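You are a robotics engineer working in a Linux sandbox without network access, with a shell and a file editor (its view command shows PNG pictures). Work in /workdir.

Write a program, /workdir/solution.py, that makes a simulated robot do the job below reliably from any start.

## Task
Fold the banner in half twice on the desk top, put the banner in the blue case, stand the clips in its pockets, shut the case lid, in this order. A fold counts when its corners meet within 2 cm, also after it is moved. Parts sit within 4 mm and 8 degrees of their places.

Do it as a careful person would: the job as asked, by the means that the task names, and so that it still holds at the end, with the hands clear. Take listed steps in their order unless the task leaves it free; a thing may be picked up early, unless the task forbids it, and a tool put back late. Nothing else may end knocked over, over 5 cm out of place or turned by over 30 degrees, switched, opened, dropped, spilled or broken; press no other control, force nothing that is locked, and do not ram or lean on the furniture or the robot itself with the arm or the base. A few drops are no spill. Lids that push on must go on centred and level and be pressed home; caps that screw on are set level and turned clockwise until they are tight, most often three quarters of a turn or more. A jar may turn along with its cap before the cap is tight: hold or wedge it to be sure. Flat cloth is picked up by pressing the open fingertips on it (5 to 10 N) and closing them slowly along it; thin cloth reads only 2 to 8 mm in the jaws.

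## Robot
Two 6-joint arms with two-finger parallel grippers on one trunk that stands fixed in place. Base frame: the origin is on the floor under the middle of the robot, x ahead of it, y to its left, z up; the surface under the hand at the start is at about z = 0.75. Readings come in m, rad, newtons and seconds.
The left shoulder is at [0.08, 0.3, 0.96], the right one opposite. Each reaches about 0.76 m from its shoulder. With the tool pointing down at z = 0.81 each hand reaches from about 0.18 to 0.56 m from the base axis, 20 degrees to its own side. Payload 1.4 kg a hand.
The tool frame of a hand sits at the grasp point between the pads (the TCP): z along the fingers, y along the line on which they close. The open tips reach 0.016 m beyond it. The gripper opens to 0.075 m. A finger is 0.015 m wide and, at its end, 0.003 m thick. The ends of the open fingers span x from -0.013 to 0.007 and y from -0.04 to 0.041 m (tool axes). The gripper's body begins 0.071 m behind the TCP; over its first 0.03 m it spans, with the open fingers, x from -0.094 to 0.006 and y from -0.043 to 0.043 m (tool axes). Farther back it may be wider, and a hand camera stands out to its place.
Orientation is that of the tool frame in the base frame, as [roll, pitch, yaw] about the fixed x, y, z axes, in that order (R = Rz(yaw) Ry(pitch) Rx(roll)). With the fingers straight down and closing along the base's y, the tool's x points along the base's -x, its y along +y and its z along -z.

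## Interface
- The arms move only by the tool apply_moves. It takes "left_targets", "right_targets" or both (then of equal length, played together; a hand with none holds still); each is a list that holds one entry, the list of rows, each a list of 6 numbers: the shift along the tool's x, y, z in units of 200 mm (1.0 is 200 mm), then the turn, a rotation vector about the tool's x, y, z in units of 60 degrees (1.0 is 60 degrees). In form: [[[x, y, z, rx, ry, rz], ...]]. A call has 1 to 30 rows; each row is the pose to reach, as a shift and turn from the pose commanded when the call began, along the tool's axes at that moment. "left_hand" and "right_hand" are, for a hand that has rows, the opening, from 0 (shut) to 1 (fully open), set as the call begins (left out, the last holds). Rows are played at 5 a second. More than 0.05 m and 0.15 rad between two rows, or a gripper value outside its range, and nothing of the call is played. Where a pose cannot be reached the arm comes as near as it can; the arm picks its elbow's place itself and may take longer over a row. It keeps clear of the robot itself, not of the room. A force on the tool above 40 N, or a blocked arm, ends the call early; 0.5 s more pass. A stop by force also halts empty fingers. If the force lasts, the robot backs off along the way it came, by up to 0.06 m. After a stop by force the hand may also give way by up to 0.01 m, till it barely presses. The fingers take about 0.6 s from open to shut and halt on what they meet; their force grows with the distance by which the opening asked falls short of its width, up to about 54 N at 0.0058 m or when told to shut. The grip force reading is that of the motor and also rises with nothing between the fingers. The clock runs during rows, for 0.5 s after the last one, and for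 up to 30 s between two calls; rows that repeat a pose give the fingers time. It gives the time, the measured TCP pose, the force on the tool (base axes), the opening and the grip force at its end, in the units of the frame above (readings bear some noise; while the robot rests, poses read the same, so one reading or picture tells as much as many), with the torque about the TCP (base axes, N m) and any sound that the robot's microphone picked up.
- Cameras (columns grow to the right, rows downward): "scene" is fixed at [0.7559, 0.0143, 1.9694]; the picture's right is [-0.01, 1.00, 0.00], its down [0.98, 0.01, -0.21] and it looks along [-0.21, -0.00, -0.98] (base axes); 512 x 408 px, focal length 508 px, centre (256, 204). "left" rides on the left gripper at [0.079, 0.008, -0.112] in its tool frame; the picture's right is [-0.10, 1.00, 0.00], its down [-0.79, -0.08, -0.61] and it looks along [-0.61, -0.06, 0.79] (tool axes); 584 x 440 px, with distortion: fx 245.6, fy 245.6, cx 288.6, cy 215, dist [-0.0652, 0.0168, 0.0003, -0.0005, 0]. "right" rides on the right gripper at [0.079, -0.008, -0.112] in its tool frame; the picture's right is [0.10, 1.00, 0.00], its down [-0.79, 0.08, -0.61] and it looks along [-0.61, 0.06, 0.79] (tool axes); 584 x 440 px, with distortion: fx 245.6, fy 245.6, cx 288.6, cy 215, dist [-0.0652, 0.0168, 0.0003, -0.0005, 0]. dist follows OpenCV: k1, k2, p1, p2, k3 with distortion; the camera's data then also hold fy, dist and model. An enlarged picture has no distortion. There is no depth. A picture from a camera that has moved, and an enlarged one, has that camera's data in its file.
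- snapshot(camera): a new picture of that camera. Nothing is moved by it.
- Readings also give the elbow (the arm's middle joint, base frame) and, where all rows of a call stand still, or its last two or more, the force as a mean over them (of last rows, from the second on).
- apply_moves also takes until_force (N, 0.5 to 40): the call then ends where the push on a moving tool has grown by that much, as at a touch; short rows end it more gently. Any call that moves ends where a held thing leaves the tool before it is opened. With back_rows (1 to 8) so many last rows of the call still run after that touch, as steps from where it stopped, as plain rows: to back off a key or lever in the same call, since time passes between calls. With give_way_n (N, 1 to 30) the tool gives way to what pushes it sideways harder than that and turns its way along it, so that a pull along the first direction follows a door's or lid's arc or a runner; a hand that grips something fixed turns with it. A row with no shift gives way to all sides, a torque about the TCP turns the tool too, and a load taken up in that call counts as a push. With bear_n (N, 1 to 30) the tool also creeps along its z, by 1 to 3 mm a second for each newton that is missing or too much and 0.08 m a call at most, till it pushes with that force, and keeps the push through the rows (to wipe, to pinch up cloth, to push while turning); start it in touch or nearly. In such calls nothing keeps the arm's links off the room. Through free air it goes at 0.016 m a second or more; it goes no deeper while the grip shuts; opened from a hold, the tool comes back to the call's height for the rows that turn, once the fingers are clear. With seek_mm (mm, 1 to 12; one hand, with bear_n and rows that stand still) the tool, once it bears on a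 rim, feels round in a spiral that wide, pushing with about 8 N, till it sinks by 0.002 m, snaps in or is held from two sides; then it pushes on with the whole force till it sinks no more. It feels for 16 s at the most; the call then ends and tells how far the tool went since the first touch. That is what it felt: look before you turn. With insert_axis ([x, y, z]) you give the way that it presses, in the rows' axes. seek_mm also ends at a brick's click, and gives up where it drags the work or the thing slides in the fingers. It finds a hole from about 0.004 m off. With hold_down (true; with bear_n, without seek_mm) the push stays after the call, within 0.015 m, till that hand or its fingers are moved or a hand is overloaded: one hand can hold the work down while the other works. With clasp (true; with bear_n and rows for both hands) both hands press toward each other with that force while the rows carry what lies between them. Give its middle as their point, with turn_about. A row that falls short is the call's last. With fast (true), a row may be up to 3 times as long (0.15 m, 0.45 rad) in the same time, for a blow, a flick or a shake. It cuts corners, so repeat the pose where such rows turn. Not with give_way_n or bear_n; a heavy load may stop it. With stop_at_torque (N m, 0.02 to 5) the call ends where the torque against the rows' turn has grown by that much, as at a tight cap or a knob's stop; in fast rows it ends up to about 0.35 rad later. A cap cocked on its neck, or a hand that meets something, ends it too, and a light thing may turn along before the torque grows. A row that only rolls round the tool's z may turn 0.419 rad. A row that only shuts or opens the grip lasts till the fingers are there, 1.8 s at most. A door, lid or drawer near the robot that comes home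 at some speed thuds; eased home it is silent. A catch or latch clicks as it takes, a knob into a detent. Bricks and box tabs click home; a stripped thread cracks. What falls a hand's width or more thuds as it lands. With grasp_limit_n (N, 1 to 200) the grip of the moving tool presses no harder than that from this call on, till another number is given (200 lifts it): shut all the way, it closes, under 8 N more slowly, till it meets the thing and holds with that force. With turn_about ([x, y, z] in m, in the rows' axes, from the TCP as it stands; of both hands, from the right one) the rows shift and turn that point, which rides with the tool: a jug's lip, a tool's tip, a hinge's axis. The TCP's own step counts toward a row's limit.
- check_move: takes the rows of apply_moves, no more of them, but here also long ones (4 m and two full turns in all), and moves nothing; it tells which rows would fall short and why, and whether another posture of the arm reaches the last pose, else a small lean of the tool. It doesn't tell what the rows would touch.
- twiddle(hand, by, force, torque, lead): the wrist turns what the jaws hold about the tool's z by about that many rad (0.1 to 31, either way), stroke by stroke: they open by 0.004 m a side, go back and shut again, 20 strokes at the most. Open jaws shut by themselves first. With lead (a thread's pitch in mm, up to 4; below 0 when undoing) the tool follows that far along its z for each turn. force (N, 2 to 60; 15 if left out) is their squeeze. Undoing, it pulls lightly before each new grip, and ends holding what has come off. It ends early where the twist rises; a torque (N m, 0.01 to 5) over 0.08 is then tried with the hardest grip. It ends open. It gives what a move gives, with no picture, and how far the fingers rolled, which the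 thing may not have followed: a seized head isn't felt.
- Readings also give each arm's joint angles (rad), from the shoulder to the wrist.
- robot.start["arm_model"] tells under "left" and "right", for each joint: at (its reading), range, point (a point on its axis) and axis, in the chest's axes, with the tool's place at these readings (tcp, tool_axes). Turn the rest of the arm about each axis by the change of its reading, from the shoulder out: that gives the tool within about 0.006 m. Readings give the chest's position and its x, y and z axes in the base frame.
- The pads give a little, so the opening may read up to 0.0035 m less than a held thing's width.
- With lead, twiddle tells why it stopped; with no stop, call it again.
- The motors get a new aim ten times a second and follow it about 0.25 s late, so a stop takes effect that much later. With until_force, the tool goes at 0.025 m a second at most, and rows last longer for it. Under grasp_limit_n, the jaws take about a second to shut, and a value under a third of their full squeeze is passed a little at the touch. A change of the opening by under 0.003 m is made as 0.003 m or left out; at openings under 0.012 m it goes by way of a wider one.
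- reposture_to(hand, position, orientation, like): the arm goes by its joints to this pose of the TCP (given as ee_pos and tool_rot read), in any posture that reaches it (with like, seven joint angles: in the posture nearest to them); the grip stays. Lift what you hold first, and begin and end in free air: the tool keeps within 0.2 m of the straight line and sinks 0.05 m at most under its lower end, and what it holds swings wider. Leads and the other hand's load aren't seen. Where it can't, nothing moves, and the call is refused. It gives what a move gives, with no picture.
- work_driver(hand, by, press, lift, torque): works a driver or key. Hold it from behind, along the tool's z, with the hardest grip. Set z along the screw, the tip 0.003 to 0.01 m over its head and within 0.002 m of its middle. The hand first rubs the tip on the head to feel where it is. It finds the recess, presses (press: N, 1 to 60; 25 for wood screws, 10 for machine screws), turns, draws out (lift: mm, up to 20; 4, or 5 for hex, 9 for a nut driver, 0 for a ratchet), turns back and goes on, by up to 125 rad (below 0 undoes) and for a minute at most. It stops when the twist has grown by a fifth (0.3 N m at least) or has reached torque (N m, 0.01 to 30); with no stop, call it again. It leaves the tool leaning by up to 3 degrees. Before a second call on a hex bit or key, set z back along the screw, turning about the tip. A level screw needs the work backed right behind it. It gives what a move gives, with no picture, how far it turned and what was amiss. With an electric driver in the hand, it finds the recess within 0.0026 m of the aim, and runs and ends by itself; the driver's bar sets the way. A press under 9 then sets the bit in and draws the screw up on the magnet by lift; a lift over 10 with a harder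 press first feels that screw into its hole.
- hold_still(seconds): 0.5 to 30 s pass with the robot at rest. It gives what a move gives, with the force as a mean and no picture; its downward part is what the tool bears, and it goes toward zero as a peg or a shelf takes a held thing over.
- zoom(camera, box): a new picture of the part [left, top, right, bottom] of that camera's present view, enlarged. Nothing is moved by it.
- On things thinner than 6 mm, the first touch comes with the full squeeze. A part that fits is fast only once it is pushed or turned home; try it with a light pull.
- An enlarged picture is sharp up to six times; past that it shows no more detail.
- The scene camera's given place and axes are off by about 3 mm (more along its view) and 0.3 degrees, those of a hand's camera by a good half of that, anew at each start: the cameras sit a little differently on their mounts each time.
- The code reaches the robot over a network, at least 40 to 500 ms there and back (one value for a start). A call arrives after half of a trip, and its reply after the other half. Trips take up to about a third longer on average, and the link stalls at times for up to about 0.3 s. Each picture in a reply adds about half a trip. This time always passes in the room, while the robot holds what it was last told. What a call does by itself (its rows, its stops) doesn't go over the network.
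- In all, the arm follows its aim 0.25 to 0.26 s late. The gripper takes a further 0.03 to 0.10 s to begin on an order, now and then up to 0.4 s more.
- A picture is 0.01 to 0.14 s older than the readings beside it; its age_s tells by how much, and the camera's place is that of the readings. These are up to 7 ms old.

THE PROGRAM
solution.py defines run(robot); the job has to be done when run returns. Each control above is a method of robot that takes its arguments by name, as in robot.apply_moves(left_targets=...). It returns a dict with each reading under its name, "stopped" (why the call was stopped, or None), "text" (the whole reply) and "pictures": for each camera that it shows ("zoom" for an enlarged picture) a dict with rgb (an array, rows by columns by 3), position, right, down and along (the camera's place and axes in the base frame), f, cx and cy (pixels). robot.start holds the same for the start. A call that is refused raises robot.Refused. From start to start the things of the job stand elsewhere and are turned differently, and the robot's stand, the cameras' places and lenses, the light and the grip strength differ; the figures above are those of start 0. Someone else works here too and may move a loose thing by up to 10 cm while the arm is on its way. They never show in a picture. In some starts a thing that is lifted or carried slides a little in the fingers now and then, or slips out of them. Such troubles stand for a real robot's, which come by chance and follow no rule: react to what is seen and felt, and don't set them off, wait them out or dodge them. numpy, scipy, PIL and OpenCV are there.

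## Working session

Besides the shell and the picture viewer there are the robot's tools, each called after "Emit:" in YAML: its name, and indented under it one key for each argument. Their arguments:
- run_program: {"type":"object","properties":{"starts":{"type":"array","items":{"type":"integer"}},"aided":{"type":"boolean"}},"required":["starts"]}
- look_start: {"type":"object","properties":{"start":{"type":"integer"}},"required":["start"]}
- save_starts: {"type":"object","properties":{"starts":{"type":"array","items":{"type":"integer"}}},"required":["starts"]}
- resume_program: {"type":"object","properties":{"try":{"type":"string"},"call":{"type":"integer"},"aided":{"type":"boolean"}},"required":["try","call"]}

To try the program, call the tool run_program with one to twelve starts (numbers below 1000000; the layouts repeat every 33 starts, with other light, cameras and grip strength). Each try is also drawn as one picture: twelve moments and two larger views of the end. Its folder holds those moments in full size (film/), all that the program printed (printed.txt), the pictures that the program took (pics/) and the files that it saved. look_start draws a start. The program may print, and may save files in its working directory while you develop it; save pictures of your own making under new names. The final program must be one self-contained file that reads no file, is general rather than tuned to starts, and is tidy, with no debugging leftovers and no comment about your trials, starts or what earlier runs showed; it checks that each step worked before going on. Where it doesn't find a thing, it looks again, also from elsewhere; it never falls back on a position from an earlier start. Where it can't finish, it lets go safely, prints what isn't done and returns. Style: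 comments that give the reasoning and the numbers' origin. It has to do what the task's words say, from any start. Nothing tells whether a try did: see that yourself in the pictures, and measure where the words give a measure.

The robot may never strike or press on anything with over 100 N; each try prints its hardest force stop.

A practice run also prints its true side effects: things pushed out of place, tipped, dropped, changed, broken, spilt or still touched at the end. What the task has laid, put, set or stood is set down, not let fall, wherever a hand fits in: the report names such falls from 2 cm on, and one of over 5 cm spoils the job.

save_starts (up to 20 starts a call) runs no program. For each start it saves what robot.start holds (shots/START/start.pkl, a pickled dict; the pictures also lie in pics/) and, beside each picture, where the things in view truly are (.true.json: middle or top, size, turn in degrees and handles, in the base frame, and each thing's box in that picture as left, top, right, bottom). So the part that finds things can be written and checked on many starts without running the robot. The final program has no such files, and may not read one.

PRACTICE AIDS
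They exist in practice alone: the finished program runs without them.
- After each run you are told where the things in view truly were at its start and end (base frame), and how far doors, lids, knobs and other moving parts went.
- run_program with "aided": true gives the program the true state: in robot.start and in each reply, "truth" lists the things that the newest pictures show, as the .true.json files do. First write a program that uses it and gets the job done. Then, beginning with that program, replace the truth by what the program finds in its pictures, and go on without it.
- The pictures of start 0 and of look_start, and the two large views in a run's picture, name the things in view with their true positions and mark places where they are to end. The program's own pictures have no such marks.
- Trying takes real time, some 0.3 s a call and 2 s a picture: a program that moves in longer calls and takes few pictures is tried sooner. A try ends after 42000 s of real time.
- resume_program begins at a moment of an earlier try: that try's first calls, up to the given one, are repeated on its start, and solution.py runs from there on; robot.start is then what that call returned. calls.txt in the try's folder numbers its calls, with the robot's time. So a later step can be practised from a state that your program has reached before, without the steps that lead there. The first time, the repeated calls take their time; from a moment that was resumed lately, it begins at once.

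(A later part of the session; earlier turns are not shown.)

View /workdir/v/a.png

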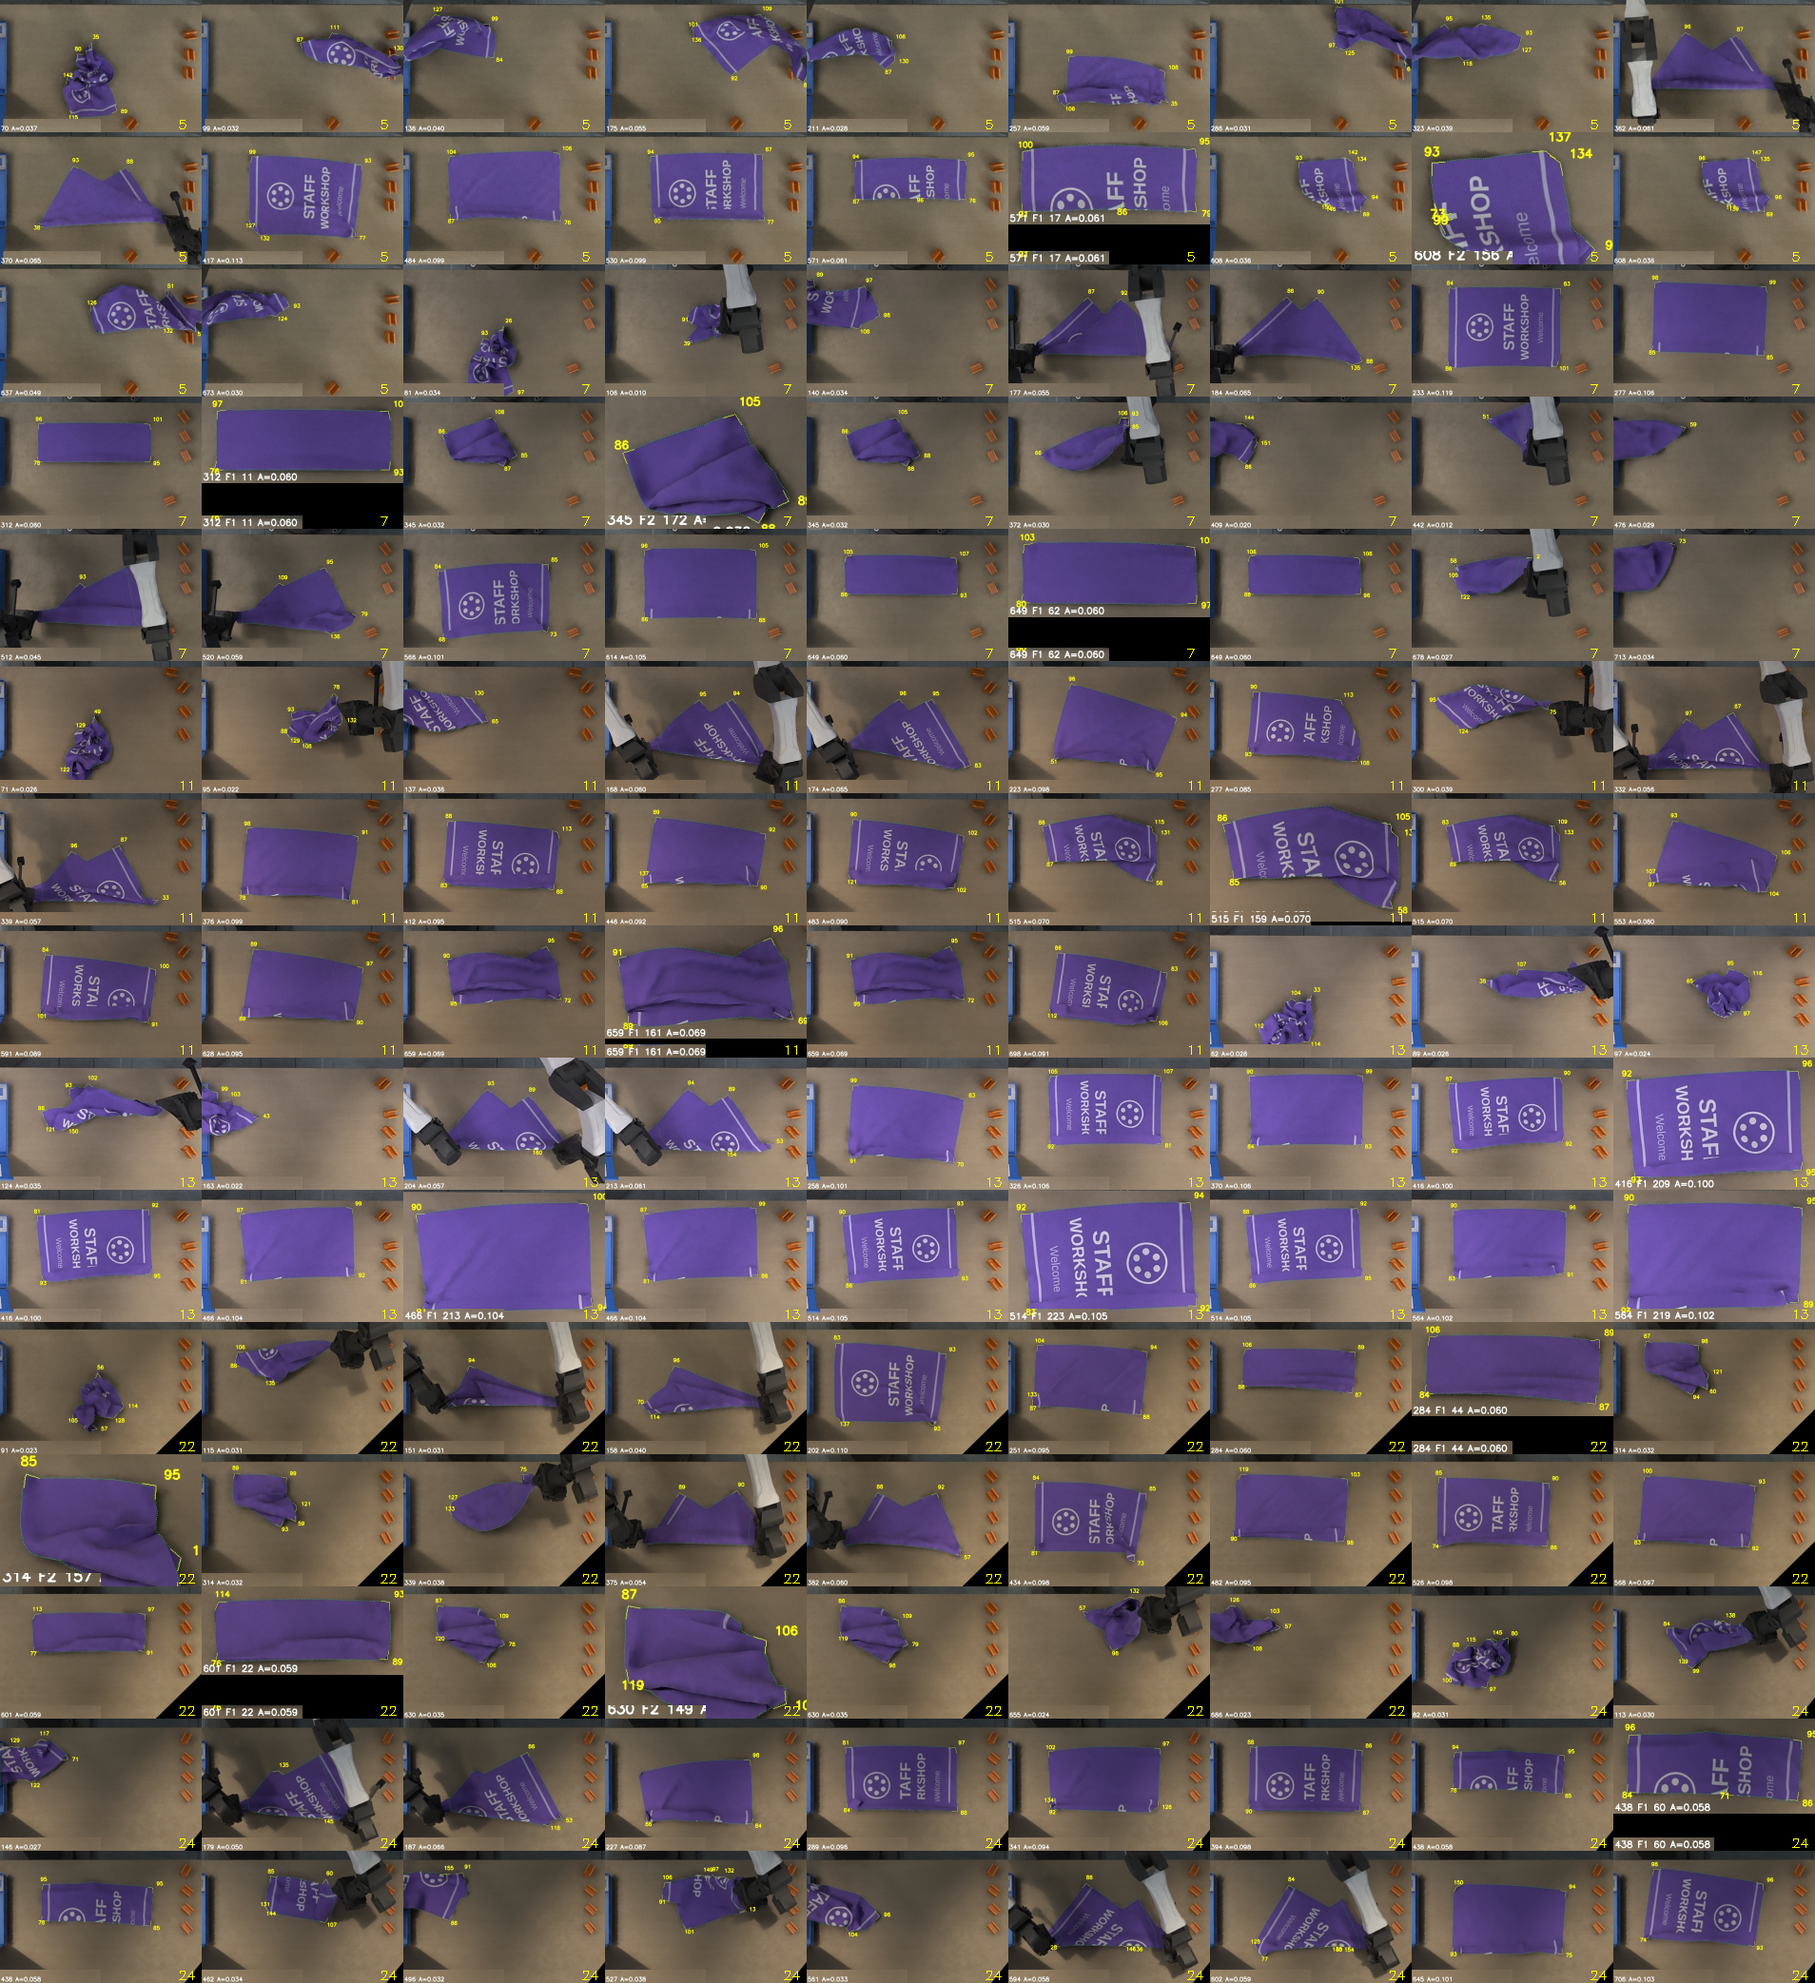

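```bash
cd /workdir; ls; wc -l src/*.py dev/dbg.py
```

```text
__pycache__
dev
old
pics
runs
shots
solution.py
src
src_v1
src_v2
src_v3
src_v4
src_v5
start0
v
   393 src/10_motion.py
   109 src/20_pictures.py
   132 src/25_fitting.py
    71 src/27_models.py
   162 src/30_bannerview.py
    62 src/35_clipview.py
   170 src/40_eyes.py
    91 src/45_calibration.py
    98 src/48_crew.py
   292 src/50_cloth.py
   249 src/55_spread.py
    79 src/60_fold.py
    48 src/65_stow.py
   266 src/70_clips.py
   106 src/80_lid.py
   209 dev/dbg.py
  2537 total
```

```bash
cd /workdir; cat src/50_cloth.py
```

```text
# ---------------------------------------------------------------------------------------------
# Handling cloth
# ---------------------------------------------------------------------------------------------

PINCH_DEPTH = 0.02  # the arm gives about 0.4 N for each millimetre, so this presses with some 8 N
LAYER = 0.002  # what each layer adds to a stack's height
SWING = 0.115  # of a shake: about the longest row that the arm takes
HANG_BACK = 0.065  # the banner hangs this far before the place to which its lower edge is drawn
# Kinds of pinch: the angle from a tip's inward direction at which the fingers best close, how far off that they may be,
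# and what a radian off costs. Closing along an edge raises a pleat, which runs in from that edge as a fold does.
ROUGH = (0.0, 1.4, 1.0)
SPIKE = (np.pi / 2, 1.6, 1.5)
PLEAT = (np.pi / 2, 0.25, 5.0)
SCOOP = (0.0, 0.1, 0.0)
MIDDLE = (np.pi / 2, 0.1, 0.0)
PLEAT_INSET = 0.016  # the fingers' middle keeps this far inside an edge along which they close
# Openings: a small pinch takes no other layer of a heap along, a larger one more surely raises a loop from flat cloth.
ON_HEAP, ON_TIP, ON_FLAT, ON_PACKET = 0.04, 0.048, 0.055, 0.07


class Pinch:
    """A way for a hand to pinch the cloth at a tip of its outline.

    One fingertip stands on the cloth, the other on the desk just outside it. The hand follows inward as they close,
    so the first stays where it is and the second pushes all layers up between them.
    Closing across a tip, the hand stays where it is.
    """

    def __init__(self, hand, tip, yaw, tilt, opening, stack):
        self.hand, self.tip, self.yaw, self.tilt, self.opening, self.stack = hand, tip, yaw, tilt, opening, stack
        closing = across(heading(yaw))
        self.closing = closing if closing @ tip.inward >= 0 else -closing
        straight = self.closing @ tip.inward
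        self.scoop = min(1.0, np.sqrt(2) * straight) if straight > 0.25 else 0.0
        aside = min(PLEAT_INSET / np.sin(tip.angle / 2), 0.024) * (tip.inward - straight * self.closing)
        # The outer finger starts 7 mm outside the edge that it pushes.
        self.inset = self.scoop * (opening / 2 - 0.007) * self.closing + aside
        self.sweep = self.scoop * opening / 2 * self.closing
        self.cost, self.slip, self.shift, self.depth = 0.0, np.zeros(2), np.zeros(2), 0.0

    @property
    def anchor(self):
        """The place on the cloth that the fingertips hold."""
        return self.tip.place + self.inset + self.sweep + self.slip

    def keep_behind(self, edge):
        """Move in so that no finger goes over the desk's edge, where it would catch. Returns by how much."""
        short = max(0.0, edge + 0.015 + abs(self.closing[0]) * self.opening / 2 - self.tip.place[0] - self.inset[0])
        self.inset = self.inset + [short, 0]
        return short

    def pose(self, rise, shift=(0, 0), shut=0.0):
        """The pose with the fingertips this far above the desk, once the fingers have shut by that share."""
        # The inner fingertip stands higher by the stack, so that the outer one stays on the desk under all layers.
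        lean = self.scoop * self.stack / max(self.opening * (1 - shut), 0.02)
        axes = turn(np.append(-across(self.closing), 0) * lean) @ tool(self.yaw, self.tilt)
        return at(self.tip.place + self.inset + shift + shut * self.sweep, rise) - TIP * axes[:, 2], axes


class Grasp:
    """Both hands holding the banner: their axes in a lane along x, how far left of its middle each is, the cloth's drop."""

    def __init__(self, axes, lefts, drop):
        self.axes, self.lefts, self.drop = axes, lefts, drop

    @classmethod
    def of(cls, pinches, drop):
        """The grasp that keeps these pinches as they are to the cloth."""
        end = Lane.behind([p.tip for p in pinches])
        return cls({p.hand: tool(p.yaw - end.slant, p.tilt) for p in pinches},
                   {p.hand: (p.anchor - end.origin) @ end.left - 0.001 * SIDE[p.hand] for p in pinches}, drop)

    @property
    def span(self):
        return self.lefts["left"] - self.lefts["right"]

    def spanning(self, span):
        return Grasp(self.axes, {hand: left + SIDE[hand] * (span - self.span) / 2 for hand, left in self.lefts.items()}, self.drop)

    def turned(self, slant):
        return {hand: yawed(slant) @ axes for hand, axes in self.axes.items()}

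    def poses(self, lane, ahead, height):
        return both_at({hand: at(lane.point(ahead, left), height) for hand, left in self.lefts.items()}, self.turned(lane.slant))


class ClothPlanner(Crew):
    """Chooses pinches and lanes that the arms can manage. Costs count roughly in radians of awkwardness."""

    def pinch_choices(self, hand, tip, opening, kind=None, layers=1):
        """The pinches that the arm can make at a tip, best first. A narrow tip is simply taken between the fingers."""
        best, leeway, price = kind or (ROUGH if tip.angle > np.radians(50) else SPIKE)
        out, choices = outward(hand, tip.place), []
        askews = [askew for askew in np.arange(-7, 9) * np.pi / 16 if abs(abs(askew) - best) < leeway]
        for askew, side in product(askews, (-1, 1)):
            yaw, off = out + wrap(bearing(tip.inward) + askew + side * np.pi / 2 - out), abs(askew) - best
            for tilt in (0, 0.15, 0.3, 0.45, 0.6, 0.75, -0.2, -0.4) if abs(yaw - out) < JOINT_HIGH[5] else ():
                pinch = Pinch(hand, tip, yaw, tilt, opening, layers * LAYER)
                pinch.cost = price * abs(off) + 0.2 * abs(yaw - out) + 2 * abs(tilt) + 40 * pinch.keep_behind(self.edge)
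                if self.can_make(pinch):
                    choices.append(pinch)
        return sorted(choices, key=lambda pinch: pinch.cost)

    def can_make(self, pinch):
        hand, down = pinch.hand, pinch.pose(0)
        return (all(joint_room(hand, *pose) > 0.08 for pose in (pinch.pose(-0.015, shut=1), pinch.pose(0.04), down))
                and off_trunk(hand, pinch.pose(-PINCH_DEPTH)) > TRUNK_ROOM - 0.005 and self.case.clearance(hand, down) > 0.01
                and off_desk(hand, down) > 0.008
                and min(self.case.clearance(hand, pose, walls=False) for pose in (down, pinch.pose(0.1))) > 0.03)

    def pairs(self, tips, *how):
        """The two hands' pinches at these tips that leave room between the arms, best first, one for each pair of yaws."""
        choices, yaws = [self.pinch_choices(hand, tip, *how) for hand, tip in zip(HANDS, tips)], set()
        for pair in sorted(product(*choices), key=pinching_cost)[:1500]:
            if (pair[0].yaw, pair[1].yaw) not in yaws and all(
                    between_arms({p.hand: p.pose(rise, shut=shut) for p in pair}) > ARM_ROOM for rise, shut in ((0, 1), (0.05, 0))):
                yaws.add((pair[0].yaw, pair[1].yaw))
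                yield pair

    def best_pair(self, ends, *how):
        """The best pinches at any of these pairs of tips, or None."""
        return min((pair for tips in ends for pair in islice(self.pairs(tips, *how), 1)), key=pinching_cost, default=None)

    def lanes(self, widths, depth, slants, backs=(0.06,)):
        """Lanes between the case and the row of clips for a cloth with this near and far width and this depth.

        It stays behind the desk's edge by one of backs, and as far from the robot's beam, which the hands' cameras would meet.
        """
        beside, lanes = self.case.place[1] + CASE_HALF, []
        for slant, back in product(slants, backs):
            spots = np.array([Lane([0, 0], slant).point(ahead, side * width / 2) for ahead, width in zip((0, depth), widths) for side in (1, -1)])
            for apart in np.arange(0.025, max(0.59 - np.ptp(spots[:, 1]), 0.05), 0.03):
                origin = [max(self.edge, 0.23) + back, beside + apart] - spots.min(0)
                lanes.append(Lane(origin, slant, 12 * max(0.0, 0.08 - apart) + 0.2 * abs(slant)))
        return sorted(lanes, key=lambda lane: lane.cost)

    def strain(self, grasp, lane, ahead, height):
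        """What a station costs: much where room is lacking, and a little where the hands have to leave the grasp's axes."""
        poses = grasp.poses(lane, ahead, height)
        lacks, bent = [ARM_ROOM - between_arms(poses)], 0.0
        for hand, axes in grasp.turned(lane.slant).items():
            pose = poses[hand]
            lacks += [TRUNK_ROOM - off_trunk(hand, pose), 0.012 - off_desk(hand, pose), 0.1 * (0.05 - joint_room(hand, *pose)),
                      0.03 - self.case.clearance(hand, pose, walls=False), 0.015 - self.case.clearance(hand, pose)]
            bent += norm(turn_between(pose[1], axes))
        return 200 * np.maximum(lacks, 0).sum() + bent * (1.5 if height < 0.03 else 0.2)

    def best_lane(self, grasp, lanes, stations, onward, least=np.inf):
        """The cheapest lane, or None if none costs under least, and its cost; onward tells that of the next step there."""
        best = None
        for lane in lanes:
            cost = lane.cost
            for station in stations:
                cost += self.strain(grasp, lane, *station) if cost < least else 0
            cost += onward(lane) if cost < least else 0
            if cost < least:
                best, least = lane, cost
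        return best, least


def pinching_cost(pinches):
    return sum(pinch.cost for pinch in pinches) if pinches else 10.0


class ClothHands(ClothPlanner):
    """The moves that spreading, folding and stowing have in common."""

    def holds(self, hand, least=0.0004):
        """Shut on nothing the jaws read up to 1 mm, mostly 0; a layer adds about 0.8 mm."""
        return least < self.arms.gap(hand) < 0.025

    def look(self):
        self.park()
        views = map(self.eyes.banner, chain([None], self.other_views()))
        view = next((view for view in views if view.found), None)
        if view is None:
            raise Trouble("the banner is not to be seen on the desk")
        dbg_view(view, self)
        return view

    def pinch(self, pinches, flat=False):
        """Make these pinches; one that comes up empty is made once more, larger. Returns whether all hold."""
        arms, open_hands = self.arms, list(pinches)
        if self.travel({p.hand: p.pose(0.04) for p in pinches}, {p.hand: p.opening for p in pinches}, 0.12, wait=1):
            return False
        for _ in range(2):
            if self._press_and_close(open_hands):
                return False
            open_hands = [p for p in open_hands if not self.holds(p.hand, 0.0011)]
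            if not open_hands:
                return True
            for p in open_hands:
                vars(p).update(vars(Pinch(p.hand, p.tip, p.yaw, p.tilt, min(p.opening + 0.015, FULL_GAP), p.stack)))
                p.inset = p.inset + (0 if flat else 0.012) * p.tip.inward
                p.keep_behind(self.edge)
            arms.grip({p.hand: p.opening for p in open_hands})
            arms.follow({p.hand: [p.pose(0.04)] for p in open_hands}, 0.1, wait=1)
        return False

    def press(self, pinches, depth, shut=0.0):
        """Press the fingertips down from just above. Returns why it was stopped, if it was."""
        arms = self.arms
        stopped = arms.follow({p.hand: [p.pose(0.014, shut=shut)] for p in pinches}, 0.1, wait=1)
        for p in pinches:
            # Going on the same way, the joints keep the same lag, so what is off here can be taken out on the way down.
            lag = p.pose(0.014, shut=shut)[0] - arms.pose(p.hand)[0]
            p.shift, p.depth = lag[:2], depth - min(lag[2], 0)
        return stopped or arms.follow({p.hand: [p.pose(-p.depth, p.shift, shut)] for p in pinches}, 0.07)

    def slide_fingers(self, pinches, shares):
        """Shut the pressing fingers by each of these shares in turn. Returns why it was stopped, if it was."""
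        for share in shares:
            stopped = self.arms.play({p.hand: [p.pose(-p.depth, p.shift, share)] for p in pinches},
                                     {p.hand: p.opening * (1 - share) for p in pinches}, grasp_limit_n=30)
            # Cloth that shifts between the fingers is reported as lost; whether it is shows in the end.
            if stopped and "left the tool" not in stopped:
                return stopped
        return None

    def _press_and_close(self, pinches):
        arms, stopped = self.arms, self.press(pinches, PINCH_DEPTH)
        if stopped:
            return stopped
        for p in pinches:
            p.slip = (arms.pose(p.hand)[0] - p.pose(0)[0])[:2]
        dbg_pinch(self, pinches, 'press')
        stopped = self.slide_fingers(pinches, (1 / 3, 2 / 3, 1))
        dbg_pinch(self, pinches, 'shut')
        arms.follow({p.hand: [p.pose(0.025, shut=1)] for p in pinches}, 0.12, {p.hand: 0 for p in pinches}, wait=1,
                    despite=FALSE_ALARMS + ("left the tool",))
        dbg_pinch(self, pinches, 'up')
        return stopped

    def release(self, ways, opening=0.06):
        """Open the fingers, each hand going its way meanwhile so that the pinched loop can unroll there, and lift them."""
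        arms, starts = self.arms, dict(self.arms.aim)
        for share in (0.5, 1):
            # Where the closing line slopes, the hand rises by what the lower finger would sink.
            shifts = {hand: share * opening / 2 * np.append(way, abs(starts[hand][1][2, 1])) for hand, way in ways.items()}
            arms.play({hand: [within_reach(hand, (starts[hand][0] + shift, starts[hand][1]), ELBOW_BENT)] for hand, shift in shifts.items()},
                      dict.fromkeys(ways, share * opening), despite=FALSE_ALARMS + ("left the tool",))
        arms.follow({hand: [within_reach(hand, raised(arms.aim[hand], 0.05), ELBOW_BENT)] for hand in ways}, 0.1)

    def let_go(self):
        """Set down what the hands hold, in the middle of the free desk if it hangs from them, and draw them back."""
        arms = self.arms
        holding = [hand for hand in HANDS if self.holds(hand)]
        if any(fingertips(arms.pose(hand))[2] > DESK_Z + 0.045 for hand in holding):
            self.park([hand for hand in HANDS if hand not in holding])
            lane = Lane([max(self.edge + 0.1, 0.32), self.case.place[1] + 0.38], 0.0)
            height = max(arms.aim[hand][0][2] for hand in holding) - DESK_Z
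            grasp = Grasp(dict.fromkeys(HANDS, POINTING_DOWN), {hand: 0.11 * SIDE[hand] for hand in HANDS}, height)
            path = [grasp.poses(lane, 0.12 * (1 - share), share * height + 0.015) for share in (0.8, 0.4, 0)]
            arms.follow({hand: [poses[hand] for poses in path] for hand in holding}, 0.2)
        shut = [hand for hand in HANDS if arms.gap(hand) < 0.025 and stride(arms.aim[hand], PARKED[hand]) > 0.01]
        if shut:
            arms.grip(dict.fromkeys(shut, 0.04))
        self.park()

    def carry(self, stations, speed=0.2, **options):
        """Both hands through a list of pairs of poses. Returns whether both still hold."""
        stopped = self.arms.follow({hand: [station[hand] for station in stations] for hand in HANDS}, speed, **options)
        return not stopped and all(map(self.holds, HANDS))

    def span(self):
        return norm(fingertips(self.arms.pose("left")) - fingertips(self.arms.pose("right")))

    def hang(self, grasp, lane):
        """Lift what both hands hold off the desk, turning the pair to face along the lane. Returns whether they hold."""
        starts = [fingertips(self.arms.aim[hand]) for hand in HANDS]
        middle, slant = (starts[0] + starts[1]) / 2, wrap(bearing(starts[0] - starts[1]) - np.pi / 2)
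        goal = at(lane.point(-HANG_BACK, np.mean(list(grasp.lefts.values()))), grasp.drop + 0.06)
        spans = [norm((starts[0] - starts[1])[:2]), grasp.span]
        before = {hand: yawed(-slant) @ self.arms.aim[hand][1] for hand in HANDS}
        stations = []
        for share in np.linspace(0, 1, 7)[1:]:
            # The pair turns before it is high, where the forearms would be in each other's way.
            turned = min(1.0, 1.5 * share)
            way = Lane((middle + (goal - middle) * share)[:2], slant + (lane.slant - slant) * turned)
            axes = {hand: turn(turn_between(before[hand], grasp.axes[hand]) * turned) @ before[hand] for hand in HANDS}
            lefts = {hand: SIDE[hand] * np.interp(share, [0, 1], spans) / 2 for hand in HANDS}
            stations.append(Grasp(axes, lefts, 0).poses(way, 0, middle[2] - DESK_Z + (goal[2] - middle[2]) * share**0.8))
        return self.carry(stations, 0.25)

    def shake(self, swings, beats=5):
        """Rows to and fro are near the second sway of the hanging cloth: it whips, and layers that cling fall open."""
        rows = {hand: [within_reach(hand, (self.arms.aim[hand][0] + swing * share, self.arms.aim[hand][1]))
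                       for share in (1, 0) * beats or (0,)] for hand, swing in swings.items()}
        return not self.arms.play(rows, wait=8) and all(map(self.holds, swings))

    def shake_out(self, lane, by=SWING, beats=5):
        return self.shake({hand: np.append(by * lane.ahead - 0.005 * SIDE[hand] * lane.left, -0.02) for hand in HANDS}, beats)
```

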